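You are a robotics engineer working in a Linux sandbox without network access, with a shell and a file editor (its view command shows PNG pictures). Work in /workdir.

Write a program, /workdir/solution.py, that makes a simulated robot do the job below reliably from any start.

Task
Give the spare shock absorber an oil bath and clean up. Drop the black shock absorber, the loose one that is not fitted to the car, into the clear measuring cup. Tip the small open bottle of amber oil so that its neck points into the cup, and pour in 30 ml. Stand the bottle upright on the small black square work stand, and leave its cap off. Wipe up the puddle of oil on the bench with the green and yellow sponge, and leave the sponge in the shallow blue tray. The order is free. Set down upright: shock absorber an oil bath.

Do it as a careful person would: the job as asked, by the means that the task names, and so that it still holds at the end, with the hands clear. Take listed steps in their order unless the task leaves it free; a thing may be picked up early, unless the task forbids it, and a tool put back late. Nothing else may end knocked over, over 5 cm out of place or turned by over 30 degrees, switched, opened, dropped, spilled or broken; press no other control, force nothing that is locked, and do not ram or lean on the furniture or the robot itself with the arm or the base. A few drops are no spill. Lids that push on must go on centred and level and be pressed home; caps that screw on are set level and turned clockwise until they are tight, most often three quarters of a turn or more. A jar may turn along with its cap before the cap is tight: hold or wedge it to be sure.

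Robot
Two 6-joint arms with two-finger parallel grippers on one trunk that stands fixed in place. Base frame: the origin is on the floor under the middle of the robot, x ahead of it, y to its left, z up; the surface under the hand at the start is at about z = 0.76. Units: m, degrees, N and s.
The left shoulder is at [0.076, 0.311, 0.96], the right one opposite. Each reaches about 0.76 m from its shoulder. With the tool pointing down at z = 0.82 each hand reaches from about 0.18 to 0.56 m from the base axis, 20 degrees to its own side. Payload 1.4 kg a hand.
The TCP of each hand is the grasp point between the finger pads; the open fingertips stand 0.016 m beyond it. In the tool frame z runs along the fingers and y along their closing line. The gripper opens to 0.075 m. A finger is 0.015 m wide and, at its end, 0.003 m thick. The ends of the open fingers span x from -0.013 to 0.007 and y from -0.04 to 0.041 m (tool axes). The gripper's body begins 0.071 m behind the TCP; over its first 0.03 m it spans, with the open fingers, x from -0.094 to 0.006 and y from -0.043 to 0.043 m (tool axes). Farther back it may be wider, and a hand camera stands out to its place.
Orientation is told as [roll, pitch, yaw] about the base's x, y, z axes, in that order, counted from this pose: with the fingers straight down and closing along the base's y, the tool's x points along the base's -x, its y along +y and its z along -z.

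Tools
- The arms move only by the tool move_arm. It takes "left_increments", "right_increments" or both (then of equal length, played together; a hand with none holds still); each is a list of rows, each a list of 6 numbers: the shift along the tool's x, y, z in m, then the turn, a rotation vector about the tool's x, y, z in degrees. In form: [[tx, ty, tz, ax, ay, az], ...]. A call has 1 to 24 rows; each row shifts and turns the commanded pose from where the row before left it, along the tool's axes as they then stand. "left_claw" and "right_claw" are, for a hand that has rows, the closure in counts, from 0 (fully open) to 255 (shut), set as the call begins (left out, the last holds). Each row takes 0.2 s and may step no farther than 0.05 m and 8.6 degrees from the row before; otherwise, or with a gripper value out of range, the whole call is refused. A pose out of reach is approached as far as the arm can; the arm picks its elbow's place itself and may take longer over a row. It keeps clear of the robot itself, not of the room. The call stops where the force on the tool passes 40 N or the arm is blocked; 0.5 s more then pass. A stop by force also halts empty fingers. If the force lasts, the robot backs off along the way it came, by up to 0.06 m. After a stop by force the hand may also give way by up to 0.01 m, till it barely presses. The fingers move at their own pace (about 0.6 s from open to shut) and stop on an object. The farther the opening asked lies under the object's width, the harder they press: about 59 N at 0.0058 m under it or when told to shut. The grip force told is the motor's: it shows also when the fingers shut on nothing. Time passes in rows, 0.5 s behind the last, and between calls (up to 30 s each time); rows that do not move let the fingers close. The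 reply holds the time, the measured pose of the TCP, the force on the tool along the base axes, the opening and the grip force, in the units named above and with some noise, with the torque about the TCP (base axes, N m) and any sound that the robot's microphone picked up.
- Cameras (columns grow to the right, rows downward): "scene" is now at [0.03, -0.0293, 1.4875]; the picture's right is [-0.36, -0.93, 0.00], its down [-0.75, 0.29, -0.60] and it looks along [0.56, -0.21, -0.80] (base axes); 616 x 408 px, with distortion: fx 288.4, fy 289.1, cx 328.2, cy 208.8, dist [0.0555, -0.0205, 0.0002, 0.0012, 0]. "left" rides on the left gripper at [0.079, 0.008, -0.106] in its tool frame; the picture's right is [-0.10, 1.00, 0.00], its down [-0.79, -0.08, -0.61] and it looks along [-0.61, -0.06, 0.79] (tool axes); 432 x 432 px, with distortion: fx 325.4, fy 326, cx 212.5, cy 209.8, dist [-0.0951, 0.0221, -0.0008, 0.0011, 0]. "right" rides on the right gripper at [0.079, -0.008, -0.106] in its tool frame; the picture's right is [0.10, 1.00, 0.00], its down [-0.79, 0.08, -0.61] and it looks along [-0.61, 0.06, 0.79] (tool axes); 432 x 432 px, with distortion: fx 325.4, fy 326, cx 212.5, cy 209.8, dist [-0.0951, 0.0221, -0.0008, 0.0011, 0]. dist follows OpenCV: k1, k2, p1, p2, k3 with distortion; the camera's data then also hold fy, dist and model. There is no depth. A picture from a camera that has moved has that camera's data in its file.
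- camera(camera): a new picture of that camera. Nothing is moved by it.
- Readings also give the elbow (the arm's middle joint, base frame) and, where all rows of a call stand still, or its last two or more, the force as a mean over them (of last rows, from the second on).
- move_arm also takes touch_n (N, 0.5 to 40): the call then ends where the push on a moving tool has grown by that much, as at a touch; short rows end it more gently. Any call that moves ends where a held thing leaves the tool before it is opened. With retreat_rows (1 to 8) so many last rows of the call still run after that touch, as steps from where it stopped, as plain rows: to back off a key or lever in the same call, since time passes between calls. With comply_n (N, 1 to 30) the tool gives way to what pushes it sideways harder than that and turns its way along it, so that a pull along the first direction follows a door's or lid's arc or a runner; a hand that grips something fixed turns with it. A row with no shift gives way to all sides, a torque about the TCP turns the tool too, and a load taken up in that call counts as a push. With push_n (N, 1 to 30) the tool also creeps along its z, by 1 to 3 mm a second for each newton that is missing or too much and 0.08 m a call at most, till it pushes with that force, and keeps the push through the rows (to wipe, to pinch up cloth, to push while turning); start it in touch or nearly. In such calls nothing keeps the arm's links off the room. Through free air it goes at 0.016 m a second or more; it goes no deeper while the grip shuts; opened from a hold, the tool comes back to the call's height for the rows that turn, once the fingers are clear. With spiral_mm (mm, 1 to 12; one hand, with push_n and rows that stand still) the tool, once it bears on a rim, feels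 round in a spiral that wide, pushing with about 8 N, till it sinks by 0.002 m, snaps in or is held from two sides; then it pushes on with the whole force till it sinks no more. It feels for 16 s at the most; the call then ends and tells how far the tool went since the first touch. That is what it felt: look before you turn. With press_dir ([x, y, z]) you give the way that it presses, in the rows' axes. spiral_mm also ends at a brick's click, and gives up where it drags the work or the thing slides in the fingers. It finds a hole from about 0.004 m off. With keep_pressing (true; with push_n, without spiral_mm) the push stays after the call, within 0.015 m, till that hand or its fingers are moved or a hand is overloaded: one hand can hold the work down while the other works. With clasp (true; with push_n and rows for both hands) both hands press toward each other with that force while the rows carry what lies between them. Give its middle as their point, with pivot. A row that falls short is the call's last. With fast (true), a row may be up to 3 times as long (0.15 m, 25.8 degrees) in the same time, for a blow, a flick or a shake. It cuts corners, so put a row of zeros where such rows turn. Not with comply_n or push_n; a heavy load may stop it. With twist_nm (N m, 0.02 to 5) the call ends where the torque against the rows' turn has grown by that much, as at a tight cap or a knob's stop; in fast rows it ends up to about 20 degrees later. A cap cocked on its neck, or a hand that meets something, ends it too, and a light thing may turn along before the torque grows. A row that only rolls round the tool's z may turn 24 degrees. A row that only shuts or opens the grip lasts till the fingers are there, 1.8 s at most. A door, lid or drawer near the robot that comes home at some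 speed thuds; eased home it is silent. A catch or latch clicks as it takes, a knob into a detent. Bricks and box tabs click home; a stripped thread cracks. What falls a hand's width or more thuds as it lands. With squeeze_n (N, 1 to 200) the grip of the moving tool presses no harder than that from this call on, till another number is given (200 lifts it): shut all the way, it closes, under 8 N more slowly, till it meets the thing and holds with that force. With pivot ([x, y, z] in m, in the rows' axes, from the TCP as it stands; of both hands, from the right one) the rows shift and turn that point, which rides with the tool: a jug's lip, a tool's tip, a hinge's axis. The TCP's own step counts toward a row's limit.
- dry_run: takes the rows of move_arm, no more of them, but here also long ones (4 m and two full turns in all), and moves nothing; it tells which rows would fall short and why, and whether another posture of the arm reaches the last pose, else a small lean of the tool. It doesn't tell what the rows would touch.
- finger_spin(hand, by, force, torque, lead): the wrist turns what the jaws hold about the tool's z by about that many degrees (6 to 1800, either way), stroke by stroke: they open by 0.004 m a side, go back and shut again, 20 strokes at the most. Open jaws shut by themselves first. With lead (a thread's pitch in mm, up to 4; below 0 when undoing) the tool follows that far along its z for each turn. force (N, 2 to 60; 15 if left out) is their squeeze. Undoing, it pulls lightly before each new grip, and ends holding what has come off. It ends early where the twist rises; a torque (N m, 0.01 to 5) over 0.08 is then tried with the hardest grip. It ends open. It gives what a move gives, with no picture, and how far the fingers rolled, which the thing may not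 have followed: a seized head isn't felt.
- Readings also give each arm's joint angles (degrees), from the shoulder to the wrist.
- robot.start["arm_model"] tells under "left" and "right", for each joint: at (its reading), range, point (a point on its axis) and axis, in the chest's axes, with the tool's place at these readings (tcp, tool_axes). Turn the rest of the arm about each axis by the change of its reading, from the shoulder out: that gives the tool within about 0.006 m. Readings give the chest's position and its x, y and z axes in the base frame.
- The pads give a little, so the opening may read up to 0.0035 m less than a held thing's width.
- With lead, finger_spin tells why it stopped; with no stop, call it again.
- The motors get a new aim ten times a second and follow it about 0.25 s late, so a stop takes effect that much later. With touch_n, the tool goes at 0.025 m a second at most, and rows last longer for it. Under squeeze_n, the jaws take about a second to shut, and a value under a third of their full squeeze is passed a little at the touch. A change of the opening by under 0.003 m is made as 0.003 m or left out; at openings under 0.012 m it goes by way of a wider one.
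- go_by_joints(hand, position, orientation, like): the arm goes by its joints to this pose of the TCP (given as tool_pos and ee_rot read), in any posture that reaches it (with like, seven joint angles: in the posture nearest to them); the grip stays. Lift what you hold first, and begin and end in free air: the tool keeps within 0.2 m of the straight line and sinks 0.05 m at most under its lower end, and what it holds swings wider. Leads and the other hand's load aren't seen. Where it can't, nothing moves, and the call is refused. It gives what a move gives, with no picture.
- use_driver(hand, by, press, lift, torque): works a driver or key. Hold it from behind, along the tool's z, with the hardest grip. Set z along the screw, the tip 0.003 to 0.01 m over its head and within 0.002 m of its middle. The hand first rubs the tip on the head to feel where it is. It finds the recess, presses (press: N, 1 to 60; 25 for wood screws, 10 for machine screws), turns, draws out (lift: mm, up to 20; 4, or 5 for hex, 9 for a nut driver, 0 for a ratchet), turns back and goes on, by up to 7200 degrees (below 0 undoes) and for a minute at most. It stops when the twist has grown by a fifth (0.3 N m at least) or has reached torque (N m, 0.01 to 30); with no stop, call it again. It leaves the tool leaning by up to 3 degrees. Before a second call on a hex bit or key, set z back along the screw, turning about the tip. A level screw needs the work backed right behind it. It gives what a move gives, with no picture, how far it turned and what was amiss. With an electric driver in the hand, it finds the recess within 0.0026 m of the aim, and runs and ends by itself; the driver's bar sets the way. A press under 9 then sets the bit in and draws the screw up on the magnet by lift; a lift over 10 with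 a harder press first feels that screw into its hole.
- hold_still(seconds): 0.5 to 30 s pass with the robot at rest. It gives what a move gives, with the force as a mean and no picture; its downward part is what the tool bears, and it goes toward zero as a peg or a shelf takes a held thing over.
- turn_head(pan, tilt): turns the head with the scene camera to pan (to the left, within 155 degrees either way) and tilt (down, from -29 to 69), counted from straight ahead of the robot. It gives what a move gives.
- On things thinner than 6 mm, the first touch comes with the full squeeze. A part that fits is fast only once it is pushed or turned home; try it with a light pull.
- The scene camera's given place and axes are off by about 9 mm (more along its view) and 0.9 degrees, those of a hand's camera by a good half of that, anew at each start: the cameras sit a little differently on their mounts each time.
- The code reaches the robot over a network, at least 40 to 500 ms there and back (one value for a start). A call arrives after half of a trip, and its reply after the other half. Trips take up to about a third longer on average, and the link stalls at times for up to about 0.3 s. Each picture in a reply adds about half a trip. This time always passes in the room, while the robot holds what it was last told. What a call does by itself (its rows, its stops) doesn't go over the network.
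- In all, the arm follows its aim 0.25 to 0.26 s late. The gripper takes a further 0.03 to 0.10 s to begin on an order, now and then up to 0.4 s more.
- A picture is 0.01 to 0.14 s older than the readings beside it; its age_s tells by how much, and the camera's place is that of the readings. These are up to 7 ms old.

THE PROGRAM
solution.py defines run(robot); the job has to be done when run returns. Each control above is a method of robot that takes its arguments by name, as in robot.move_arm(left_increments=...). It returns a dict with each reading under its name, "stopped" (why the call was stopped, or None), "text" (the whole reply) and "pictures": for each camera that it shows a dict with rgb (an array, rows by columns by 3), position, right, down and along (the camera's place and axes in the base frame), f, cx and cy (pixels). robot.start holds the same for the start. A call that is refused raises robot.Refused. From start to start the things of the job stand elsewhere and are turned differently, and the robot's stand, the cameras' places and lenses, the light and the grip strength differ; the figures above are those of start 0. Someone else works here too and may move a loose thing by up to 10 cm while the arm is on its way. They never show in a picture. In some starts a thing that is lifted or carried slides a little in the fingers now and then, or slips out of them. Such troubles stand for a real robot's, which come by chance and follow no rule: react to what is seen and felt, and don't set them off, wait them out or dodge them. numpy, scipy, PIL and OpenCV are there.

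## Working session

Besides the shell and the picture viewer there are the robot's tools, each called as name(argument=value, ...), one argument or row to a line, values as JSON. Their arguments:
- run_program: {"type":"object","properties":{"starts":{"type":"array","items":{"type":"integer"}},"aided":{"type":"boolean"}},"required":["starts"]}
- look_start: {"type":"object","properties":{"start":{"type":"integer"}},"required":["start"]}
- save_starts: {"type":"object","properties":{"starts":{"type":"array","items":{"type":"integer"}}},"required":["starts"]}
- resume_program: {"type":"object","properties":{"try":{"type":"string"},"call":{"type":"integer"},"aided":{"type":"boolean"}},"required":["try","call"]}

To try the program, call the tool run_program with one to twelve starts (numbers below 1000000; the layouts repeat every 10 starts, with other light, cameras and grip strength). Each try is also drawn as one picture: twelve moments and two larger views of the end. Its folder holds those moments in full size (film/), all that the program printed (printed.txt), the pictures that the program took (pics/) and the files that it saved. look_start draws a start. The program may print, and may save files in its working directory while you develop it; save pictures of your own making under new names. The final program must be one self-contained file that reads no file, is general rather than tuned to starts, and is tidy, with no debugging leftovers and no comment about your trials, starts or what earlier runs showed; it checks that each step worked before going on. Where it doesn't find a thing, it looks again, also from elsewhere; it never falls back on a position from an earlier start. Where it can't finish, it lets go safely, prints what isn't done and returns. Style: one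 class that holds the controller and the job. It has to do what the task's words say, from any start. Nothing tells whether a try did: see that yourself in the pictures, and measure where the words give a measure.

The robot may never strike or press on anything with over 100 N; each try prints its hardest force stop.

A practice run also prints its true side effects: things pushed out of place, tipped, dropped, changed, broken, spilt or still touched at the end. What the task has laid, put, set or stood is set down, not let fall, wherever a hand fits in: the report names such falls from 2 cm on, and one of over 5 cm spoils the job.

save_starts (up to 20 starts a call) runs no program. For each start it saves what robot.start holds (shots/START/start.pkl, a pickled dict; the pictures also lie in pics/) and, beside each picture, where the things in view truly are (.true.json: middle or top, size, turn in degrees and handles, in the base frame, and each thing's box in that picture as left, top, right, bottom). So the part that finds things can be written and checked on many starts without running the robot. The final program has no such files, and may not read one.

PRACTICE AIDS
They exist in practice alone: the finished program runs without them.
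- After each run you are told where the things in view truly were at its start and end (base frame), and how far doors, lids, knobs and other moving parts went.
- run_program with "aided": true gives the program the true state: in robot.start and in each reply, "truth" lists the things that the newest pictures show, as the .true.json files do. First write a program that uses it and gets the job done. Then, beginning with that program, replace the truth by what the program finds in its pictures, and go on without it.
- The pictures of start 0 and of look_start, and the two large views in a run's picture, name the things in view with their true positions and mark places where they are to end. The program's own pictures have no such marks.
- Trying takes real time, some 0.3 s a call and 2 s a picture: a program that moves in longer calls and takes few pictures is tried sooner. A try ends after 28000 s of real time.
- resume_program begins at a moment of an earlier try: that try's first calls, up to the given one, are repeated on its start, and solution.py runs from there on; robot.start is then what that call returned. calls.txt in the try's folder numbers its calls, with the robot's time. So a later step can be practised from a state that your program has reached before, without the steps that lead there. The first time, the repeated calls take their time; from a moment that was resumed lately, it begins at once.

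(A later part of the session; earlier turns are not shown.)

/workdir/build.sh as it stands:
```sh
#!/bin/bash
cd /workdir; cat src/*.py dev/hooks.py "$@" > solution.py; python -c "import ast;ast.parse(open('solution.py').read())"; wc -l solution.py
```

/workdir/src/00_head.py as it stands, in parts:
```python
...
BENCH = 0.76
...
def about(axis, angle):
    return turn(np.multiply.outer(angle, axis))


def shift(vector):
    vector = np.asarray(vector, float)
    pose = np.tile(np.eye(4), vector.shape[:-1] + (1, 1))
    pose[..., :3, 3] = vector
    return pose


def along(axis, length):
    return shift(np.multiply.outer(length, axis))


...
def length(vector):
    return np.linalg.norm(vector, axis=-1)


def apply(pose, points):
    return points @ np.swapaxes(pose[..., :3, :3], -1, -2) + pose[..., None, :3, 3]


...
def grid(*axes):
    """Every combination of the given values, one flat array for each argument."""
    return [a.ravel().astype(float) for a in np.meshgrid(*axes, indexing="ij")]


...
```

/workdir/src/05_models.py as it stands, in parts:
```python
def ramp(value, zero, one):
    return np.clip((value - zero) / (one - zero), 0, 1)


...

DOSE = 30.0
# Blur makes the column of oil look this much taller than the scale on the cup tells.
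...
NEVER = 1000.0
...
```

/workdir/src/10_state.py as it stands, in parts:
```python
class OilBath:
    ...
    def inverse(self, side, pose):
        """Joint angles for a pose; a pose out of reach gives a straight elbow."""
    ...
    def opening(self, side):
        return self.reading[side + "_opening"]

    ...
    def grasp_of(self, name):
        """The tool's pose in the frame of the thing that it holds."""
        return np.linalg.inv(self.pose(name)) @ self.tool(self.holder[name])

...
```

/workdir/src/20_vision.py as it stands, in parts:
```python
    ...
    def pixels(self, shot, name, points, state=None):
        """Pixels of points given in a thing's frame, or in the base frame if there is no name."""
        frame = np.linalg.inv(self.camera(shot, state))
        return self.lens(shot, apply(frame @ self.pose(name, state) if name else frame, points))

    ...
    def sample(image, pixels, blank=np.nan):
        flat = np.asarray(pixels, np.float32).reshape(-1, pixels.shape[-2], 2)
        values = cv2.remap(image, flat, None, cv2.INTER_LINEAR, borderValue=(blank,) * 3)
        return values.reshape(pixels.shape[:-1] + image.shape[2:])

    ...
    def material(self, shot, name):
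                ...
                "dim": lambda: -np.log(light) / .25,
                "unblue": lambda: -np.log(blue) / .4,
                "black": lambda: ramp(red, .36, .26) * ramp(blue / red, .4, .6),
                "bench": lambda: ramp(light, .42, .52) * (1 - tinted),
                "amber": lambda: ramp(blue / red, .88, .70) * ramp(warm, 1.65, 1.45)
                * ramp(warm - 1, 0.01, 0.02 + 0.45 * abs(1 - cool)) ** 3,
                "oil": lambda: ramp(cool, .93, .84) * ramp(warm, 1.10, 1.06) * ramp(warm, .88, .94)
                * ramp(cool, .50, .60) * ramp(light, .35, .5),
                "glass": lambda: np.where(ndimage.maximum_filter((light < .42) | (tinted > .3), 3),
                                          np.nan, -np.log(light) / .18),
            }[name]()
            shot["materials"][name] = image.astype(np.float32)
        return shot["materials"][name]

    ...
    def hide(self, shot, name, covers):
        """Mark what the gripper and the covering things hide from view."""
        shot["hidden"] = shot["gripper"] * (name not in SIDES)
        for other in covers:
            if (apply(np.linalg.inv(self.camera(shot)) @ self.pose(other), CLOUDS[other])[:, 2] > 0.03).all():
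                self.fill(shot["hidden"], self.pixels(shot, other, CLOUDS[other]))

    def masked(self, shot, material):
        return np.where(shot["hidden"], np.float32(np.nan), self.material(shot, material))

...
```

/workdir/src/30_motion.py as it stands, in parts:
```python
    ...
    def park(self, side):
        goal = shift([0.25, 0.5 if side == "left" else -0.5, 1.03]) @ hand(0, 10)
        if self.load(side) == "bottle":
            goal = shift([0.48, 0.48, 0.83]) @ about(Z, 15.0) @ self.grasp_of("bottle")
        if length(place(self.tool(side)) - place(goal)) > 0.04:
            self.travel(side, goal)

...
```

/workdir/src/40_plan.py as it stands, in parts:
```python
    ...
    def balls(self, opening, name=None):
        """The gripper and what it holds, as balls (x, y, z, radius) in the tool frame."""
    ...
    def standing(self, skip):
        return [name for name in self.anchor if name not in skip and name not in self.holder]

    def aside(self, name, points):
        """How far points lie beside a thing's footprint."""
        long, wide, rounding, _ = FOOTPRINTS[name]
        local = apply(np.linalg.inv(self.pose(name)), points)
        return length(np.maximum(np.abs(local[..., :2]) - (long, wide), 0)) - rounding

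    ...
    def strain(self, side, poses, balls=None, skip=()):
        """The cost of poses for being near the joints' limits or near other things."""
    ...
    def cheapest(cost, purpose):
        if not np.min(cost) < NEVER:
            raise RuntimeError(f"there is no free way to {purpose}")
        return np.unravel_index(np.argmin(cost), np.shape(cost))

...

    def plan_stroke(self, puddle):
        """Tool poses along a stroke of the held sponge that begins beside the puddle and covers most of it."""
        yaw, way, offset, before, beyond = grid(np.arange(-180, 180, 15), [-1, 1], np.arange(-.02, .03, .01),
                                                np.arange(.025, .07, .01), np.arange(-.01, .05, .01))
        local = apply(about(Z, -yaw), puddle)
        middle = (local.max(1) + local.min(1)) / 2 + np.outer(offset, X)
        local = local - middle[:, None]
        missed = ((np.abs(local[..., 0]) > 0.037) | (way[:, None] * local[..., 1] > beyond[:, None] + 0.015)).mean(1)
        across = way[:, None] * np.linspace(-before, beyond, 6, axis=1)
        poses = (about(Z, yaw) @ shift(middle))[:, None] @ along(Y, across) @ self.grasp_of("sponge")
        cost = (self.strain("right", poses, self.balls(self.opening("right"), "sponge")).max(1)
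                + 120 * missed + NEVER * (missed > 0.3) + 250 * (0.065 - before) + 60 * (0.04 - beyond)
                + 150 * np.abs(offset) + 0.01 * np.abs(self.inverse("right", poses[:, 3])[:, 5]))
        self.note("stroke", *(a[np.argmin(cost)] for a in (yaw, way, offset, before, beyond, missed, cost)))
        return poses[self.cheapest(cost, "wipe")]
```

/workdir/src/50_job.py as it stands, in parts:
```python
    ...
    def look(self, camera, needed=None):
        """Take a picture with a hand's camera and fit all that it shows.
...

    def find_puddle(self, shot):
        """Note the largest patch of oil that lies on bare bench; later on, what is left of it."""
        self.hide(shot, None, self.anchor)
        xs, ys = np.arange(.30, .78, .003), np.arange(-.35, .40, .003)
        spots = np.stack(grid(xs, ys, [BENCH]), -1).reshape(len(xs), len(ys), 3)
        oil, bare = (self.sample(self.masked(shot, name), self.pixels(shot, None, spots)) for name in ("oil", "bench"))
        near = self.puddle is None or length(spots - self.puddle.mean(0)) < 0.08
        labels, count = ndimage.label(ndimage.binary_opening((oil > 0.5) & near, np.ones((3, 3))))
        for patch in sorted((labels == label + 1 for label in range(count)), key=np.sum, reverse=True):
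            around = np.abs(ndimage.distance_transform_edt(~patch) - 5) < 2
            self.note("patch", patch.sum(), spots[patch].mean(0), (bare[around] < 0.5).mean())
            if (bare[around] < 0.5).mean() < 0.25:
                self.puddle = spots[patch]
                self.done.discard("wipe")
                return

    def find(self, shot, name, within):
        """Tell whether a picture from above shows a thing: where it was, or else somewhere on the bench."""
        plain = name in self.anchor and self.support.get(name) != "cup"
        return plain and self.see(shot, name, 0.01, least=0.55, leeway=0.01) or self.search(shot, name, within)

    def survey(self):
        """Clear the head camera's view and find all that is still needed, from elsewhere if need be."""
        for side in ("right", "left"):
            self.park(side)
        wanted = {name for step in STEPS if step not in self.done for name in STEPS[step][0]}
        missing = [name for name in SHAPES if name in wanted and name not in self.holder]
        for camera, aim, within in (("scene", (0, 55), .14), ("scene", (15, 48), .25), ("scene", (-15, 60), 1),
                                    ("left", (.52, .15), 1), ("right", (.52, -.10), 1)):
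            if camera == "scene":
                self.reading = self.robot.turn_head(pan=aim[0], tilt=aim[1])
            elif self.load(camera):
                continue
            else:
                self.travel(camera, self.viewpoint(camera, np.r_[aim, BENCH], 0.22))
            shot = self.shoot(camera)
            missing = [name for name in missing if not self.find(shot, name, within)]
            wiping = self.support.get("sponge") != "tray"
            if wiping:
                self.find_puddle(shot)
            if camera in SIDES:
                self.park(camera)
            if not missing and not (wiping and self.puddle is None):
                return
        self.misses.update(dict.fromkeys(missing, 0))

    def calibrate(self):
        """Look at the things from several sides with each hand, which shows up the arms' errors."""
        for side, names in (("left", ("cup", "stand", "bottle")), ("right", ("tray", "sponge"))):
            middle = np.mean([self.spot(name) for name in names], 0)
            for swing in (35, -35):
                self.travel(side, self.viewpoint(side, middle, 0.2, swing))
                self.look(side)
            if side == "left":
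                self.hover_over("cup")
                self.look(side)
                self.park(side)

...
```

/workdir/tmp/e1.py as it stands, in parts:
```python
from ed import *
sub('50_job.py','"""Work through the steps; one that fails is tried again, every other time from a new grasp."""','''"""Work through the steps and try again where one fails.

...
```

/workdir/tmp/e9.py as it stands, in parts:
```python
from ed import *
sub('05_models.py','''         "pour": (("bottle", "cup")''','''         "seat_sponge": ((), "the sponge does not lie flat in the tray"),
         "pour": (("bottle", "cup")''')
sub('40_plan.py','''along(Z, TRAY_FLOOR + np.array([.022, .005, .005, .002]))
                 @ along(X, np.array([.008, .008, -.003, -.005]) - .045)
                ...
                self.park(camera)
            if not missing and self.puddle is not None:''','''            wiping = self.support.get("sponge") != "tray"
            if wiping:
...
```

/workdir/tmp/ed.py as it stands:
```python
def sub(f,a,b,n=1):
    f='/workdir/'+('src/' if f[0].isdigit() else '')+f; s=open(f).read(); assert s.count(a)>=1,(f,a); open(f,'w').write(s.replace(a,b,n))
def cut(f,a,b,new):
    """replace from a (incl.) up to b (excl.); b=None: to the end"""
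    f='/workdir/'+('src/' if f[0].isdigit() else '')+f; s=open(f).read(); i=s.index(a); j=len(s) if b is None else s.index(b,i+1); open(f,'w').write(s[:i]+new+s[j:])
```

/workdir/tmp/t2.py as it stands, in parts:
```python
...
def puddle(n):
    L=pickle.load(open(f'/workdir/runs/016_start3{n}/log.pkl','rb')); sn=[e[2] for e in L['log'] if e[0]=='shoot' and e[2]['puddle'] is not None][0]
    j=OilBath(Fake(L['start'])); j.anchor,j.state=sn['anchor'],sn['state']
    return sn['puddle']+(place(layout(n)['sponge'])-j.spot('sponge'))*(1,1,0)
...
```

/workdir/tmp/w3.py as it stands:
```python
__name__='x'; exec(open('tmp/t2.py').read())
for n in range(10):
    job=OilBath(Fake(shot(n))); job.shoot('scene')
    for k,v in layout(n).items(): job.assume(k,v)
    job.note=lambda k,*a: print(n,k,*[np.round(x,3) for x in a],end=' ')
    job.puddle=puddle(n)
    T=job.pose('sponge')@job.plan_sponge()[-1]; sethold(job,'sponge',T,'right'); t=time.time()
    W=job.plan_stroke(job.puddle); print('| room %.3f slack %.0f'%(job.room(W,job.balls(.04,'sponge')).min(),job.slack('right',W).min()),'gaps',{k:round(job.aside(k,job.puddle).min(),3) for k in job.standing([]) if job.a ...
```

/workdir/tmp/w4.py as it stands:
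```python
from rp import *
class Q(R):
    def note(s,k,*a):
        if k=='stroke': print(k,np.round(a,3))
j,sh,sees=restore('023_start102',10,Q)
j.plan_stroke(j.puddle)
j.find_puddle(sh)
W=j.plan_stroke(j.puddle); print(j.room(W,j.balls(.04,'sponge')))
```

```bash
cd /workdir/tmp && python - <<'E'
from ed import *
sub('20_vision.py','''                "glass": lambda''','''                "streak": lambda: ramp(ndimage.median_filter(cool, 11) - cool, .02, .05),
                "glass": lambda''')
cut('50_job.py','    def find_puddle(self, shot):','    def find(self, shot, name, within):','''    def on_bench(self, shot, material):
        """A map of how much the bench looks like a material; it is blank where a thing hides the bench."""
        self.hide(shot, None, self.anchor)
        return self.sample(self.masked(shot, material), self.pixels(shot, None, BENCH_MAP))

    def find_puddle(self, shot):
        """Note the largest patch of oil that lies on bare bench."""
        oil, bare = self.on_bench(shot, "oil"), self.on_bench(shot, "bench")
        near = self.puddle is None or length(BENCH_MAP - self.puddle.mean(0)) < 0.08
        labels, count = ndimage.label(ndimage.binary_opening((oil > 0.5) & near, np.ones((3, 3))))
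        for patch in sorted((labels == label + 1 for label in range(count)), key=np.sum, reverse=True):
            around = np.abs(ndimage.distance_transform_edt(~patch) - 5) < 2
            self.note("patch", patch.sum(), BENCH_MAP[patch].mean(0), (bare[around] < 0.5).mean())
            if (bare[around] < 0.5).mean() < 0.25:
                self.puddle = BENCH_MAP[patch]
                return

    def check_wipe(self, shot):
        """Streaks that a wipe has left become the puddle to be wiped next."""
        oil = np.maximum(self.on_bench(shot, "oil"), self.on_bench(shot, "streak"))
        spots = BENCH_MAP[(oil > 0.5) & ndimage.minimum_filter(np.isfinite(oil), 5)]
        streaks = spots[cdist(spots, self.puddle).min(1) < 0.012]
        self.note("streaks", len(streaks))
        if len(streaks) > 3:
            self.puddle = streaks
            self.done.discard("wipe")

''')
sub('50_job.py','''            wiping = self.support.get("sponge") != "tray"
            if wiping:
                self.find_puddle(shot)
''','''            if "wipe" not in self.done:
                self.find_puddle(shot)
            elif self.support.get("sponge") != "tray":
                self.check_wipe(shot)
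''')
sub('50_job.py','if not missing and not (wiping and self.puddle is None):','if not missing and self.puddle is not None:')
sub('50_job.py','''                self.look(side)
                self.park(side)

''','''                self.look(side)
                self.park(side)
        self.find_puddle(self.shots["scene"])

''')
sub('05_models.py','''DOSE = 30.0''','''# The part of the bench that is searched for oil, and the sponge's sole.
BENCH_MAP = np.stack(np.meshgrid(np.arange(.30, .78, .003), np.arange(-.35, .40, .003), [BENCH]), -1)[:, :, 0]
SOLE = np.stack(grid(np.linspace(-.046, .046, 7), [-.031, 0, .031], [0]), -1)

DOSE = 30.0''')
cut('40_plan.py','    def plan_stroke(self, puddle):',None,'''    def plan_stroke(self, puddle):
        """Tool poses along a stroke of the held sponge that begins beside the puddle and covers most of it."""
        yaw, way, offset, before, beyond = grid(np.arange(-180, 180, 15), [-1, 1], np.arange(-.02, .03, .01),
                                                np.arange(.025, .07, .01), np.arange(0, .05, .01))
        local = apply(about(Z, -yaw), puddle)
        middle = (local.max(1) + local.min(1)) / 2 + np.outer(offset, X)
        local = local - middle[:, None]
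        missed = ((np.abs(local[..., 0]) > 0.038) | (way[:, None] * local[..., 1] > beyond[:, None] + 0.01)).mean(1)
        across = way[:, None] * np.linspace(-before, beyond, 6, axis=1)
        run = (about(Z, yaw) @ shift(middle))[:, None] @ along(Y, across)
        gap = np.min([self.aside(name, apply(run, SOLE)).min((1, 2)) for name in self.standing([])], 0)
        poses = run @ self.grasp_of("sponge")
        cost = (self.strain("right", poses, self.balls(self.opening("right"))).max(1) + 15 * ramp(gap, .035, .015) ** 2
                + 150 * missed + NEVER * ((missed > 0.3) | (gap < 0.015)) + 250 * (0.065 - before)
                + 100 * (0.04 - beyond) + 150 * np.abs(offset) + 0.01 * np.abs(self.inverse("right", poses[:, 3])[:, 5]))
        self.note("stroke", *(a[np.argmin(cost)] for a in (yaw, way, offset, before, beyond, missed, gap, cost)))
        return poses[self.cheapest(cost, "wipe")]

''')
E
grep -n "def sample" -A14 ../src/20_vision.py; grep -n "def pixels" -A10 ../src/20_vision.py; python w4.py; cd ..; python tmp/w3.py
```

```text
32:    def sample(image, pixels, blank=np.nan):
33-        flat = np.asarray(pixels, np.float32).reshape(-1, pixels.shape[-2], 2)
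34-        values = cv2.remap(image, flat, None, cv2.INTER_LINEAR, borderValue=(blank,) * 3)
35-        return values.reshape(pixels.shape[:-1] + image.shape[2:])
36-
37-    @staticmethod
38-    def fill(mask, pixels):
39-        cv2.fillConvexPoly(mask, cv2.convexHull(np.round(pixels).astype(np.int32)), 1)
40-
41-    def fingers(self, side, points):
42-        return [(points + Y * self.opening(side) / 2) * (1, sign, 1) for sign in (-1, 1)]
43-
44-    def shoot(self, camera):
45-        """A new picture, its colours scaled so that the bench is white."""
46-        shot = dict(self.robot.camera(camera=camera)["pictures"][camera], camera=camera, materials={})
26:    def pixels(self, shot, name, points, state=None):
27-        """Pixels of points given in a thing's frame, or in the base frame if there is no name."""
28-        frame = np.linalg.inv(self.camera(shot, state))
29-        return self.lens(shot, apply(frame @ self.pose(name, state) if name else frame, points))
30-
31-    @staticmethod
32-    def sample(image, pixels, blank=np.nan):
33-        flat = np.asarray(pixels, np.float32).reshape(-1, pixels.shape[-2], 2)
34-        values = cv2.remap(image, flat, None, cv2.INTER_LINEAR, borderValue=(blank,) * 3)
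35-        return values.reshape(pixels.shape[:-1] + image.shape[2:])
36-
stroke [ 0.     1.    -0.02   0.065  0.04   0.058  0.039 13.103]
stroke [45.    -1.    -0.02   0.065  0.     0.     0.028 17.279]
[ 0.1577  0.1188  0.0799  0.041   0.0022 -0.0365]
0 stroke 30.0 1.0 0.0 0.065 0.03 0.0 0.031 1.69 | room 0.015 slack 37 gaps {'shock': np.float64(0.059), 'cup': np.float64(0.062)} [0.045 0.066 0.   ] 1.0s
1 stroke 30.0 1.0 -0.01 0.065 0.02 0.011 0.03 6.405 | room -0.024 slack 33 gaps {'cup': np.float64(0.049)} [0.042 0.063 0.   ] 1.0s
2 stroke 0.0 1.0 -0.01 0.065 0.04 0.0 0.029 3.343 | room -0.034 slack 22 gaps {'bottle': np.float64(0.059)} [0.045 0.066 0.   ] 1.1s
3 stroke 45.0 1.0 0.0 0.065 0.03 0.0 0.029 2.473 | room -0.013 slack 37 gaps {'shock': np.float64(0.06), 'bottle': np.float64(0.055)} [0.045 0.069 0.   ] 0.9s
4 stroke 75.0 -1.0 0.0 0.065 0.02 0.0 0.036 3.904 | room -0.013 slack 26 gaps {'cup': np.float64(0.091), 'bottle': np.float64(0.062)} [0.042 0.069 0.   ] 1.1s
5 stroke 15.0 -1.0 0.0 0.065 0.04 0.0 0.031 0.992 | room -0.024 slack 14 gaps {'bottle': np.float64(0.084)} [0.042 0.066 0.   ] 0.9s
6 stroke 15.0 1.0 0.0 0.065 0.03 0.0 0.032 1.586 | room -0.013 slack 52 gaps {'shock': np.float64(0.063), 'bottle': np.float64(0.072)} [0.042 0.063 0.   ] 0.9s
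7 stroke 45.0 -1.0 0.0 0.065 0.04 0.0 0.042 0.028 | room 0.049 slack 39 gaps {'cup': np.float64(0.068)} [0.045 0.063 0.   ] 1.0s
8 stroke 45.0 -1.0 0.0 0.065 0.04 0.0 0.044 0.012 | room 0.013 slack 19 gaps {'bottle': np.float64(0.095)} [0.048 0.069 0.   ] 1.0s
9 stroke 75.0 -1.0 0.0 0.065 0.04 0.0 0.031 1.001 | room 0.064 slack 13 gaps {'shock': np.float64(0.063)} [0.045 0.066 0.   ] 1.0s
```

```bash
cd /workdir/tmp && python - <<'E'
from ed import *
cut('40_plan.py','        cost = (self.strain("right", poses, self.balls(self.opening("right"))).max(1)','        self.note("stroke"','''        roll = self.inverse("right", poses[:, 3])[:, 5]
        cost = (self.strain("right", poses, self.balls(self.opening("right"))).max(1) + 0.01 * np.abs(roll)
                + 15 * ramp(gap, .035, .015) ** 2 + 150 * missed + NEVER * ((missed > 0.3) | (gap < 0.015))
                + 250 * (0.065 - before) + 100 * (0.04 - beyond) + 150 * np.abs(offset))
''')
E
cd .. && cat final.sh && ./final.sh && ./build.sh && cat tmp/sum.sh
```

```text
#!/bin/bash
# tidy build without dev notes
cd /workdir; cat $(ls src/*.py | grep -v 98_note) | grep -v "self.note(" > solution.py
printf '\n\ndef run(robot):\n    OilBath(robot).run()\n' >> solution.py
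python -c "import ast;ast.parse(open('solution.py').read())"; wc -l solution.py
1400 solution.py
1483 solution.py
#!/bin/bash
# summary of a dev batch
cd /workdir/runs
for d in $1_start*; do
 echo "$d ml $(grep pulse $d/out.txt | awk '{printf "%.0f:%.1f ",$3,$6}') | high $(grep lying $d/out.txt | tr -d '[]' | awk '{a=$6<0?-$6:$6; printf "%.0f ",1000*($4+0.045*a/57.3)}')| bathed $(grep bathed $d/out.txt | awk '{printf "%s ",$2}')"
 grep -E "TROUBLE|rebased|WRONG|REMARK|Error" $d/out.txt | cut -c1-130
 grep STOPPED $d/out.txt | grep -v "right hand): the held" | cut -c1-130
 grep -E "^     (bottle|cup|shock|sponge|tray|stand) ok q0.[0-4]" $d/out.txt | cut -c1-80
done
```

run_program(
  starts=[130,131,132,133,134,135,136,137,138,139],
  aided=true,
)

```text
start 130: the program ran to its end; ended at 248 s after 136 calls; force stops 0; side effects: none; picture: runs/025_start130/film.png
truly, at the start (base frame, m): shock absorber middle [0.368, 0.114, 0.768], turned 28.0 degrees; measuring cup middle [0.504, 0.145, 0.79], turned 62.0 degrees; shock oil bottle middle [0.584, -0.058, 0.814], turned -125.0 degrees; car work stand top [0.62, 0.1, 0.81], turned 180.0 degrees; sponge middle [0.422, -0.133, 0.776]; parts tray middle [0.564, -0.188, 0.77], turned 76.0 degrees; car work stand middle [0.62, 0.1, 0.785], turned -90.0 degrees
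truly, at the end (base frame, m): shock absorber middle [0.513, 0.148, 0.793], turned -134.0 degrees; measuring cup middle [0.505, 0.146, 0.79], turned 62.0 degrees; shock oil bottle middle [0.619, 0.101, 0.864], turned -79.0 degrees; car work stand top [0.62, 0.1, 0.81], turned 180.0 degrees; sponge middle [0.566, -0.195, 0.78]; parts tray middle [0.564, -0.194, 0.77], turned 76.0 degrees
truly, parts that move: front left car wheel turns from 0 (shut) to 360 (open) degrees: -0 at the start, -0 to -0 on the way, -0 at the end; left steering hub turns from -18 (shut) to 18 (open) degrees: -0 at the start, -0 to -0 on the way, -0 at the end; front suspension arm turns from 0 (shut) to 6 (open) degrees: -0 at the start, -0 to -0 on the way, -0 at the end; front suspension arm turns from 0 (shut) to 6 (open) degrees: -0 at the start, -0 to -0 on the way, -0 at the end; front right car wheel turns from 0 (shut) to 360 (open) degrees: -0 at the start, -0 to -0 on the way, -0 at the end; charger mode dial turns from 0 (shut) to 120 (open) degrees: 0 at the start, 0 to 0 on the way, 0 at the end; charger start key slides from 0 (shut) to 2 (open) mm: -0 at the start, -0 to -0 on the way, -0 at the end; front suspension arm turns from 0 (shut) to 6 (open) degrees: -0 at the start, -0 to -0 on the way, -0 at the end
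The cup was last measured at 29.6 ml of oil.

start 131: the program ran to its end; ended at 251 s after 136 calls; force stops 0; side effects: none; picture: runs/025_start131/film.png
truly, at the start (base frame, m): shock absorber middle [0.545, 0.268, 0.768], turned -149.0 degrees; measuring cup middle [0.442, 0.188, 0.79], turned 85.0 degrees; shock oil bottle middle [0.62, 0.008, 0.814], turned 174.0 degrees; car work stand top [0.67, 0.15, 0.81], turned -180.0 degrees; sponge middle [0.434, -0.069, 0.776]; parts tray middle [0.593, -0.101, 0.77], turned -51.0 degrees; motor wire middle [0.701, -0.362, 0.762], turned -80.0 degrees; motor wire middle [0.736, -0.362, 0.762], turned -90.0 degrees; solder reel middle [0.715, -0.456, 0.772], turned -90.0 degrees; battery pack middle [0.705, -0.12, 0.771], turned -94.0 degrees; electric motor middle [0.805, -0.27, 0.787], turned -90.0 degrees; electric motor middle [0.805, -0.33, 0.787], turned -90.0 degrees; battery pack middle [0.775, -0.11, 0.771], turned -87.0 degrees
truly, at the end (base frame, m): shock absorber middle [0.442, 0.186, 0.788], turned 98.0 degrees; measuring cup middle [0.442, 0.188, 0.79], turned 85.0 degrees; shock oil bottle middle [0.668, 0.148, 0.864], turned -174.0 degrees; car work stand top [0.67, 0.15, 0.81], turned 180.0 degrees; sponge middle [0.589, -0.099, 0.78]; parts tray middle [0.587, -0.1, 0.77], turned -53.0 degrees
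truly, parts that move: front left car wheel turns from 0 (shut) to 360 (open) degrees: -0 at the start, -0 to -0 on the way, -0 at the end; front suspension arm turns from 0 (shut) to 6 (open) degrees: -0 at the start, -0 to -0 on the way, -0 at the end; front suspension arm turns from 0 (shut) to 6 (open) degrees: -0 at the start, -0 to -0 on the way, -0 at the end; front right car wheel turns from 0 (shut) to 360 (open) degrees: -0 at the start, -0 to -0 on the way, -0 at the end; right steering hub turns from -18 (shut) to 18 (open) degrees: -0 at the start, -0 to -0 on the way, -0 at the end; left steering hub turns from -18 (shut) to 18 (open) degrees: -0 at the start, -0 to -0 on the way, -0 at the end; charger mode dial turns from 0 (shut) to 120 (open) degrees: 0 at the start, 0 to 0 on the way, 0 at the end; front suspension arm turns from 0 (shut) to 6 (open) degrees: -0 at the start, -0 to -0 on the way, -0 at the end
The cup was last measured at 29.7 ml of oil.

start 132: the program ran to its end; ended at 260 s after 147 calls; force stops 0; side effects: none; picture: runs/025_start132/film.png
truly, at the start (base frame, m): shock absorber middle [0.506, 0.197, 0.768], turned -7.0 degrees; measuring cup middle [0.558, 0.275, 0.79], turned 0.0 degrees; shock oil bottle middle [0.575, -0.028, 0.814], turned 178.0 degrees; car work stand top [0.67, 0.1, 0.81], turned 180.0 degrees; sponge middle [0.421, -0.134, 0.776]; parts tray middle [0.549, -0.167, 0.77], turned -51.0 degrees; motor wire middle [0.701, -0.412, 0.762], turned -80.0 degrees; battery pack middle [0.705, -0.17, 0.771], turned -94.0 degrees; battery pack middle [0.775, -0.16, 0.771], turned -87.0 degrees; electric motor middle [0.805, -0.32, 0.787], turned -90.0 degrees; electric motor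 middle [0.805, -0.38, 0.787], turned -90.0 degrees; oil bottle cap middle [0.71, -0.02, 0.768], turned -90.0 degrees
truly, at the end (base frame, m): shock absorber middle [0.555, 0.269, 0.788], turned -59.0 degrees; measuring cup middle [0.556, 0.273, 0.79], turned 0.0 degrees; shock oil bottle middle [0.671, 0.098, 0.864], turned -164.0 degrees; car work stand top [0.67, 0.1, 0.81], turned -180.0 degrees; sponge middle [0.548, -0.16, 0.78]; parts tray middle [0.547, -0.161, 0.77], turned -53.0 degrees
truly, parts that move: front left car wheel turns from 0 (shut) to 360 (open) degrees: -0 at the start, -0 to -0 on the way, -0 at the end; left steering hub turns from -18 (shut) to 18 (open) degrees: -0 at the start, -0 to -0 on the way, -0 at the end; front suspension arm turns from 0 (shut) to 6 (open) degrees: -0 at the start, -0 to -0 on the way, -0 at the end; front suspension arm turns from 0 (shut) to 6 (open) degrees: -0 at the start, -0 to -0 on the way, -0 at the end; right steering hub turns from -18 (shut) to 18 (open) degrees: -0 at the start, -0 to -0 on the way, -0 at the end; front right car wheel turns from 0 (shut) to 360 (open) degrees: -0 at the start, -0 to -0 on the way, -0 at the end; motor shaft turns from 0 (shut) to 360 (open) degrees: 0 at the start, 0 to 0 on the way, 0 at the end; charger mode dial turns from 0 (shut) to 120 (open) degrees: 0 at the start, 0 to 0 on the way, 0 at the end
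The cup was last measured at 30.7 ml of oil.

start 133: the program ran to its end; ended at 259 s after 148 calls; force stops 0; side effects: none; picture: runs/025_start133/film.png
truly, at the start (base frame, m): shock absorber middle [0.381, 0.145, 0.768], turned 108.0 degrees; measuring cup middle [0.497, 0.216, 0.79], turned -168.0 degrees; shock oil bottle middle [0.521, 0.111, 0.814], turned -24.0 degrees; car work stand top [0.62, 0.1, 0.81], turned 180.0 degrees; sponge middle [0.428, -0.181, 0.776]; parts tray middle [0.555, -0.15, 0.77], turned -167.0 degrees; battery pack middle [0.655, -0.17, 0.771], turned -94.0 degrees; motor wire middle [0.686, -0.412, 0.762], turned -90.0 degrees; solder reel middle [0.665, -0.506, 0.772], turned -90.0 degrees; electric motor middle [0.755, -0.32, 0.787], turned -90.0 degrees; battery pack middle [0.725, -0.16, 0.771], turned -87.0 degrees; electric motor middle [0.755, -0.38, 0.787], turned -90.0 degrees; oil bottle cap middle [0.66, -0.02, 0.768], turned -90.0 degrees; car work stand middle [0.62, 0.1, 0.785], turned -90.0 degrees; charger mode dial middle [0.831, -0.235, 0.81], turned to 0.0 degrees (shut 0.0, open 120.0)
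truly, at the end (base frame, m): shock absorber middle [0.499, 0.207, 0.791], turned -57.0 degrees; measuring cup middle [0.497, 0.215, 0.79], turned -169.0 degrees; shock oil bottle middle [0.615, 0.101, 0.864], turned -60.0 degrees; car work stand top [0.62, 0.1, 0.81], turned 180.0 degrees; sponge middle [0.557, -0.147, 0.781]; parts tray middle [0.557, -0.146, 0.77], turned -168.0 degrees
truly, parts that move: charger mode dial turns from 0 (shut) to 120 (open) degrees: 0 at the start, 0 to 0 on the way, 0 at the end; front left car wheel turns from 0 (shut) to 360 (open) degrees: -0 at the start, -0 to -0 on the way, -0 at the end; front suspension arm turns from 0 (shut) to 6 (open) degrees: -0 at the start, -0 to -0 on the way, -0 at the end; front suspension arm turns from 0 (shut) to 6 (open) degrees: -0 at the start, -0 to -0 on the way, -0 at the end; front right car wheel turns from 0 (shut) to 360 (open) degrees: -0 at the start, -0 to -0 on the way, -0 at the end; left steering hub turns from -18 (shut) to 18 (open) degrees: -0 at the start, -0 to -0 on the way, -0 at the end; right steering hub turns from -18 (shut) to 18 (open) degrees: -0 at the start, -0 to -0 on the way, -0 at the end; charger start key slides from 0 (shut) to 2 (open) mm: -0 at the start, -0 to -0 on the way, -0 at the end
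The cup was last measured at 29.3 ml of oil.

start 134: the program ran to its end; ended at 256 s after 136 calls; force stops 0; side effects: none; picture: runs/025_start134/film.png
truly, at the start (base frame, m): shock absorber middle [0.467, 0.166, 0.768], turned 20.0 degrees; measuring cup middle [0.585, 0.138, 0.79], turned -154.0 degrees; shock oil bottle middle [0.64, -0.057, 0.814], turned -15.0 degrees; car work stand top [0.72, 0.05, 0.81], turned 180.0 degrees; sponge middle [0.466, -0.14, 0.776]; parts tray middle [0.621, -0.187, 0.77], turned 110.0 degrees; battery pack middle [0.755, -0.22, 0.771], turned -94.0 degrees; oil bottle cap middle [0.76, -0.07, 0.768], turned -90.0 degrees
truly, at the end (base frame, m): shock absorber middle [0.59, 0.135, 0.788], turned -14.0 degrees; measuring cup middle [0.587, 0.136, 0.79], turned -154.0 degrees; shock oil bottle middle [0.705, 0.054, 0.864], turned 14.0 degrees; car work stand top [0.72, 0.05, 0.81], turned 180.0 degrees; sponge middle [0.618, -0.194, 0.78]; parts tray middle [0.616, -0.195, 0.77], turned 111.0 degrees
truly, parts that move: front left car wheel turns from 0 (shut) to 360 (open) degrees: -0 at the start, -0 to -0 on the way, -0 at the end; front suspension arm turns from 0 (shut) to 6 (open) degrees: -0 at the start, -0 to -0 on the way, -0 at the end; front suspension arm turns from 0 (shut) to 6 (open) degrees: -0 at the start, -0 to -0 on the way, -0 at the end; right steering hub turns from -18 (shut) to 18 (open) degrees: -0 at the start, -0 to -0 on the way, -0 at the end; front right car wheel turns from 0 (shut) to 360 (open) degrees: -0 at the start, -0 to -0 on the way, -0 at the end; left steering hub turns from -18 (shut) to 18 (open) degrees: -0 at the start, -0 to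 -0 on the way, -0 at the end; charger mode dial turns from 0 (shut) to 120 (open) degrees: 0 at the start, 0 to 0 on the way, 0 at the end; motor shaft turns from 0 (shut) to 360 (open) degrees: 0 at the start, 0 to 0 on the way, 0 at the end
The cup was last measured at 29.8 ml of oil.

start 135: the program ran to its end; ended at 300 s after 163 calls; force stops 0; side effects: none; picture: runs/025_start135/film.png
truly, at the start (base frame, m): shock absorber middle [0.473, 0.273, 0.768], turned -126.0 degrees; measuring cup middle [0.614, 0.314, 0.79], turned 127.0 degrees; shock oil bottle middle [0.655, 0.027, 0.814], turned -92.0 degrees; car work stand top [0.72, 0.15, 0.81], turned 180.0 degrees; sponge middle [0.547, -0.027, 0.776]; parts tray middle [0.632, -0.148, 0.77], turned 164.0 degrees; motor wire middle [0.751, -0.362, 0.762], turned -80.0 degrees; solder reel middle [0.765, -0.456, 0.772], turned -90.0 degrees; motor wire middle [0.786, -0.362, 0.762], turned -90.0 degrees; battery pack middle [0.755, -0.12, 0.771], turned -94.0 degrees
truly, at the end (base frame, m): shock absorber middle [0.615, 0.317, 0.788], turned 61.0 degrees; measuring cup middle [0.614, 0.314, 0.79], turned 127.0 degrees; shock oil bottle middle [0.718, 0.149, 0.864], turned -85.0 degrees; car work stand top [0.72, 0.15, 0.81], turned -180.0 degrees; sponge middle [0.667, -0.136, 0.788]; parts tray middle [0.657, -0.134, 0.77], turned 156.0 degrees
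truly, parts that move: front left car wheel turns from 0 (shut) to 360 (open) degrees: -0 at the start, -0 to -0 on the way, -0 at the end; front suspension arm turns from 0 (shut) to 6 (open) degrees: -0 at the start, -0 to -0 on the way, -0 at the end; front suspension arm turns from 0 (shut) to 6 (open) degrees: -0 at the start, -0 to -0 on the way, -0 at the end; front right car wheel turns from 0 (shut) to 360 (open) degrees: -0 at the start, -0 to -0 on the way, -0 at the end; right steering hub turns from -18 (shut) to 18 (open) degrees: -0 at the start, -0 to -0 on the way, -0 at the end; kitchen scale tare button slides from 0 (shut) to 2 (open) mm: -0 at the start, -0 to -0 on the way, -0 at the end; left steering hub turns from -18 (shut) to 18 (open) degrees: -0 at the start, -0 to -0 on the way, -0 at the end; charger mode dial turns from 0 (shut) to 120 (open) degrees: 0 at the start, 0 to 0 on the way, 0 at the end
seat_sponge: the sponge still rests on the rim
seat_sponge: the sponge still rests on the rim
seat_sponge: the sponge still rests on the rim
The cup was last measured at 29.9 ml of oil.
Not done: the sponge does not lie flat in the tray.

start 136: the program ran to its end; ended at 245 s after 138 calls; force stops 0; side effects: none; picture: runs/025_start136/film.png
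truly, at the start (base frame, m): shock absorber middle [0.466, 0.08, 0.768], turned -9.0 degrees; measuring cup middle [0.569, 0.163, 0.79], turned 62.0 degrees; shock oil bottle middle [0.652, -0.041, 0.814], turned 143.0 degrees; car work stand top [0.72, 0.05, 0.81], turned 180.0 degrees; sponge middle [0.482, -0.202, 0.776]; parts tray middle [0.653, -0.199, 0.77], turned 38.0 degrees
truly, at the end (base frame, m): shock absorber middle [0.577, 0.155, 0.792], turned -32.0 degrees; measuring cup middle [0.57, 0.161, 0.79], turned 62.0 degrees; shock oil bottle middle [0.719, 0.05, 0.864], turned 163.0 degrees; car work stand top [0.72, 0.05, 0.81], turned -180.0 degrees; sponge middle [0.658, -0.201, 0.781]; parts tray middle [0.657, -0.2, 0.77], turned 40.0 degrees
truly, parts that move: front left car wheel turns from 0 (shut) to 360 (open) degrees: -0 at the start, -0 to -0 on the way, -0 at the end; front suspension arm turns from 0 (shut) to 6 (open) degrees: -0 at the start, -0 to -0 on the way, -0 at the end; front suspension arm turns from 0 (shut) to 6 (open) degrees: -0 at the start, -0 to -0 on the way, -0 at the end; front right car wheel turns from 0 (shut) to 360 (open) degrees: -0 at the start, -0 to -0 on the way, -0 at the end; right steering hub turns from -18 (shut) to 18 (open) degrees: -0 at the start, -0 to -0 on the way, -0 at the end; kitchen scale tare button slides from 0 (shut) to 2 (open) mm: -0 at the start, -0 to -0 on the way, -0 at the end; left steering hub turns from -18 (shut) to 18 (open) degrees: -0 at the start, -0 to -0 on the way, -0 at the end; charger mode dial turns from 0 (shut) to 120 (open) degrees: 0 at the start, 0 to 0 on the way, 0 at the end
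The cup was last measured at 29.7 ml of oil.

start 137: the program ran to its end; ended at 266 s after 154 calls; force stops 0; side effects: none; picture: runs/025_start137/film.png
truly, at the start (base frame, m): shock absorber middle [0.379, 0.201, 0.768], turned 53.0 degrees; measuring cup middle [0.49, 0.159, 0.79], turned -122.0 degrees; shock oil bottle middle [0.508, -0.114, 0.814], turned -109.0 degrees; car work stand top [0.62, 0.1, 0.81], turned 180.0 degrees; sponge middle [0.389, -0.087, 0.776]; parts tray middle [0.458, -0.22, 0.77], turned -108.0 degrees; battery pack middle [0.655, -0.17, 0.771], turned -94.0 degrees; solder reel middle [0.665, -0.506, 0.772], turned -90.0 degrees; electric motor middle [0.755, -0.32, 0.787], turned -90.0 degrees; battery pack middle [0.725, -0.16, 0.771], turned -87.0 degrees; electric motor middle [0.755, -0.38, 0.787], turned -90.0 degrees; oil bottle cap middle [0.66, -0.02, 0.768], turned -90.0 degrees; car work stand middle [0.62, 0.1, 0.785], turned -90.0 degrees; charger mode dial middle [0.831, -0.235, 0.81], turned to 0.0 degrees (shut 0.0, open 120.0)
truly, at the end (base frame, m): shock absorber middle [0.491, 0.161, 0.788], turned -109.0 degrees; measuring cup middle [0.49, 0.159, 0.79], turned -122.0 degrees; shock oil bottle middle [0.619, 0.096, 0.864], turned -61.0 degrees; car work stand top [0.62, 0.1, 0.81], turned 180.0 degrees; sponge middle [0.455, -0.222, 0.78]; parts tray middle [0.455, -0.222, 0.77], turned -107.0 degrees
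truly, parts that move: charger mode dial turns from 0 (shut) to 120 (open) degrees: 0 at the start, 0 to 0 on the way, 0 at the end; front left car wheel turns from 0 (shut) to 360 (open) degrees: -0 at the start, -0 to -0 on the way, -0 at the end; left steering hub turns from -18 (shut) to 18 (open) degrees: -0 at the start, -0 to -0 on the way, -0 at the end; front suspension arm turns from 0 (shut) to 6 (open) degrees: -0 at the start, -0 to -0 on the way, -0 at the end; front suspension arm turns from 0 (shut) to 6 (open) degrees: -0 at the start, -0 to -0 on the way, -0 at the end; right steering hub turns from -18 (shut) to 18 (open) degrees: -0 at the start, -0 to -0 on the way, -0 at the end; front right car wheel turns from 0 (shut) to 360 (open) degrees: -0 at the start, -0 to -0 on the way, -0 at the end; kitchen scale tare button slides from 0 (shut) to 2 (open) mm: -0 at the start, -0 to -0 on the way, -0 at the end
The cup was last measured at 29.3 ml of oil.

start 138: the program ran to its end; ended at 239 s after 134 calls; force stops 0; side effects: none; picture: runs/025_start138/film.png
truly, at the start (base frame, m): shock absorber middle [0.387, 0.299, 0.768], turned -100.0 degrees; measuring cup middle [0.494, 0.248, 0.79], turned -74.0 degrees; shock oil bottle middle [0.565, 0.025, 0.814], turned -147.0 degrees; car work stand top [0.62, 0.15, 0.81], turned 180.0 degrees; sponge middle [0.436, -0.04, 0.776]; parts tray middle [0.52, -0.2, 0.77], turned -157.0 degrees; motor wire middle [0.651, -0.362, 0.762], turned -80.0 degrees; motor wire middle [0.686, -0.362, 0.762], turned -90.0 degrees; battery pack middle [0.655, -0.12, 0.771], turned -94.0 degrees; electric motor middle [0.755, -0.27, 0.787], turned -90.0 degrees; electric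 motor middle [0.755, -0.33, 0.787], turned -90.0 degrees; battery pack middle [0.725, -0.11, 0.771], turned -87.0 degrees; car work stand middle [0.62, 0.15, 0.785], turned -90.0 degrees; soldering iron middle [0.75, -0.488, 0.794], turned -90.0 degrees; oil bottle cap middle [0.66, 0.03, 0.768], turned -90.0 degrees; white-rimmed spare wheel middle [0.66, -0.63, 0.774], turned -90.0 degrees
truly, at the end (base frame, m): shock absorber middle [0.496, 0.242, 0.788], turned -64.0 degrees; measuring cup middle [0.495, 0.245, 0.79], turned -74.0 degrees; shock oil bottle middle [0.62, 0.152, 0.864], turned -117.0 degrees; car work stand top [0.62, 0.15, 0.81], turned 180.0 degrees; sponge middle [0.519, -0.198, 0.781]; parts tray middle [0.518, -0.197, 0.77], turned -159.0 degrees
truly, parts that move: front left car wheel turns from 0 (shut) to 360 (open) degrees: -0 at the start, -0 to -0 on the way, -0 at the end; left steering hub turns from -18 (shut) to 18 (open) degrees: -0 at the start, -0 to -0 on the way, -0 at the end; front suspension arm turns from 0 (shut) to 6 (open) degrees: -0 at the start, -0 to -0 on the way, -0 at the end; front suspension arm turns from 0 (shut) to 6 (open) degrees: -0 at the start, -0 to -0 on the way, -0 at the end; right steering hub turns from -18 (shut) to 18 (open) degrees: -0 at the start, -0 to -0 on the way, -0 at the end; front right car wheel turns from 0 (shut) to 360 (open) degrees: -0 at the start, -0 to -0 on the way, -0 at the end; kitchen scale tare button slides from 0 (shut) to 2 (open) mm: -0 at the start, -0 to -0 on the way, -0 at the end; charger mode dial turns from 0 (shut) to 120 (open) degrees: 0 at the start, 0 to 0 on the way, 0 at the end
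The cup was last measured at 30.4 ml of oil.

start 139: the program ran to its end; ended at 267 s after 147 calls; force stops 0; side effects: none; picture: runs/025_start139/film.png
truly, at the start (base frame, m): shock absorber middle [0.436, 0.103, 0.768], turned -36.0 degrees; measuring cup middle [0.537, 0.173, 0.79], turned 72.0 degrees; shock oil bottle middle [0.635, -0.054, 0.814], turned -162.0 degrees; car work stand top [0.67, 0.05, 0.81], turned 180.0 degrees; sponge middle [0.426, -0.165, 0.776]; parts tray middle [0.592, -0.305, 0.77], turned 67.0 degrees
truly, at the end (base frame, m): shock absorber middle [0.539, 0.171, 0.788], turned -44.0 degrees; measuring cup middle [0.537, 0.173, 0.79], turned 71.0 degrees; shock oil bottle middle [0.67, 0.052, 0.864], turned 174.0 degrees; car work stand top [0.67, 0.05, 0.81], turned 180.0 degrees; sponge middle [0.594, -0.31, 0.78]; parts tray middle [0.592, -0.309, 0.77], turned 67.0 degrees
truly, parts that move: front left car wheel turns from 0 (shut) to 360 (open) degrees: -0 at the start, -0 to -0 on the way, -0 at the end; front suspension arm turns from 0 (shut) to 6 (open) degrees: -0 at the start, -0 to -0 on the way, -0 at the end; front suspension arm turns from 0 (shut) to 6 (open) degrees: -0 at the start, -0 to -0 on the way, -0 at the end; right steering hub turns from -18 (shut) to 18 (open) degrees: -0 at the start, -0 to -0 on the way, -0 at the end; front right car wheel turns from 0 (shut) to 360 (open) degrees: -0 at the start, -0 to -0 on the way, -0 at the end; kitchen scale tare button slides from 0 (shut) to 2 (open) mm: -0 at the start, -0 to -0 on the way, -0 at the end; left steering hub turns from -18 (shut) to 18 (open) degrees: -0 at the start, -0 to -0 on the way, -0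 at the end; charger mode dial turns from 0 (shut) to 120 (open) degrees: 0 at the start, 0 to 0 on the way, 0 at the end
The cup was last measured at 30.2 ml of oil.
```

```bash
cd /workdir && for d in runs/025_*; do echo $d $(grep -E "stroke|streaks" $d/out.txt | cut -c1-70); done; bash tmp/sum.sh 025; sed -n '/== stow_sponge/,/== pour/p' runs/025_start135/out.txt | grep -vE "^     (stand|shock|bottle|cup) |patch" | cut -c1-170
```

```text
runs/025_start130 stroke 30.0 1.0 0.0 0.065 0.03 0.0 0.0272 3.39 streaks 0
runs/025_start131 stroke 30.0 1.0 -0.01 0.065 0.02 0.0223 0.0281 8.7814 streaks 0
runs/025_start132 stroke 60.0 -1.0 0.0 0.065 0.02 0.0 0.0358 4.9623 streaks 0
runs/025_start133 stroke 30.0 1.0 0.0 0.065 0.03 0.0 0.0296 2.8634 streaks 0
runs/025_start134 stroke 60.0 -1.0 0.0 0.065 0.02 0.0 0.0386 2.2832 streaks 0
runs/025_start135 stroke 45.0 -1.0 0.0 0.065 0.04 0.0 0.0352 0.0498 streaks 0
runs/025_start136 stroke -15.0 1.0 0.01 0.065 0.04 0.0 0.0303 4.1024 streaks 0
runs/025_start137 stroke 45.0 -1.0 0.0 0.065 0.04 0.0 0.0397 0.0308 streaks 0
runs/025_start138 stroke 45.0 -1.0 0.0 0.065 0.04 0.0 0.0424 0.0191 streaks 0
runs/025_start139 stroke 90.0 -1.0 0.0 0.065 0.04 0.0 0.0432 0.5693 streaks 0
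025_start130 ml 74:0.0 79:0.0 84:2.4 91:14.6 93:29.6  | high 17 17 2 | bathed 0.1994 
     tray ok q0.49 s0.24 u0.80 e(8 4 0) y-0
     shock ok q0.41 s0.07 u0.56 e(4 -0 0)
025_start131 ml 74:0.0 79:0.0 84:0.0 89:7.8 94:26.0 90:27.6 90:29.7  | high 18 18 3 | bathed 0.2388 
     cup ok q0.48 s0.08 u0.16 e(-8 9 0)
025_start132 ml 74:0.0 79:0.0 84:0.0 89:8.8 94:25.1 90:28.9 90:30.7  | high 18 18 4 | bathed 0.179 
025_start133 ml 72:0.0 76:0.0 81:0.0 86:0.0 91:7.6 96:24.0 93:27.7 92:29.3  | high 19 19 5 | bathed 0.2045 
     bottle ok q0.47 s0.22 u5.30 e(-2 -3 0)
     shock ok q0.46 s0.46 u1.25 e(-3 -4 -3)
025_start134 ml 74:0.0 79:0.0 84:0.0 89:8.3 94:24.2 91:27.1 91:29.8  | high 15 19 5 | bathed 0.1077 
     shock ok q0.44 s0.67 u0.97 e(-0 3 -1)
025_start135 ml 75:0.0 79:0.0 84:0.0 89:1.8 96:15.7 97:28.3 94:29.9  | high 19 19 20 20 20 20 20 | bathed 0.0899 
  TROUBLE RuntimeError('the sponge still rests on the rim')
  TROUBLE RuntimeError('the sponge still rests on the rim')
  TROUBLE RuntimeError('the sponge still rests on the rim')
     cup ok q0.40 s0.58 u11.74 e(-8 -2 0)
     cup ok q0.44 s0.15 u2.49 e(-8 -2 0)
025_start136 ml 74:0.0 79:0.0 84:0.0 89:3.6 95:15.6 97:29.7  | high 17 18 2 | bathed 0.1529 
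     tray ok q0.40 s0.14 u0.49 e(14 8 0) y1
     shock ok q0.44 s0.07 u1.34 e(2 8 -5)
025_start137 ml 74:0.0 78:0.0 83:0.0 88:0.0 93:8.0 98:24.6 95:27.3 95:29.3  | high 18 19 2 | bathed 0.2383 
025_start138 ml 75:0.0 79:0.0 84:0.0 89:5.3 95:19.2 95:30.4  | high 18 19 5 | bathed 0.2171 
     shock ok q0.49 s0.79 u6.05 e(-1 -4 -4)
025_start139 ml 73:0.0 77:0.0 82:0.0 87:3.2 94:15.0 95:30.2  | high 17 19 2 | bathed 0.1586 
     shock ok q0.47 s0.02 u0.68 e(-1 1 0) y-8
     shock ok q0.46 s0.01 u0.64 e(-1 1 0) y-8
     shock ok q0.49 s0.55 u1.60 e(2 -3 -3)
== stow_sponge 65.7
#11 right t=70.6
     sponge ok q0.63 s0.15 u2.22 e(-9 -3 -3)
     tray ok q0.90 s0.32 u1.97 e(-7 -1 0) y-0
#12 right t=73.1
     sponge ok q0.67 s0.11 u0.46 e(-8 -5 -2)
     tray NO q0.61 s0.28 e(-7 -1 0) y-0
  releasing sponge e(-8 -4 -5) [0.633, -0.142, 0.788] None tool [ 0.6128 -0.1426  0.7988] open 0.041 [-6.6, -2.3, 1.5]
#13 right t=86.1
     sponge ok q0.98 s1.22 u3.70 e(-8 -2 -3)
     tray ok q0.72 s0.45 u1.29 e(-5 -2 0) y0
  lying [-0.0047 -0.0011  0.0111] [-2.2792 10.6773]
== regroup 86.1
#14 scene t=93.5
== seat_sponge 93.5
#15 right t=98.0
     sponge ok q0.99 s0.03 u0.10 e(-6 -3 -2)
     tray ok q0.77 s0.17 u0.23 e(-6 -2 0) y1
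  lying [-0.0061 -0.0007  0.0098] [-0.9402 11.775 ]
#16 right t=111.5
     sponge ok q0.99 s1.67 u1.34 e(-5 -4 -2)
     tray ok q0.80 s0.28 u4.77 e(-7 -4 0) y-1
  lying [-0.0084 -0.0013  0.01  ] [  1.1933 -12.3869]
  TROUBLE RuntimeError('the sponge still rests on the rim')
== put_back left 111.5
== put_back right 111.5
== regroup 111.5
#17 scene t=118.9
== pour 118.9
```

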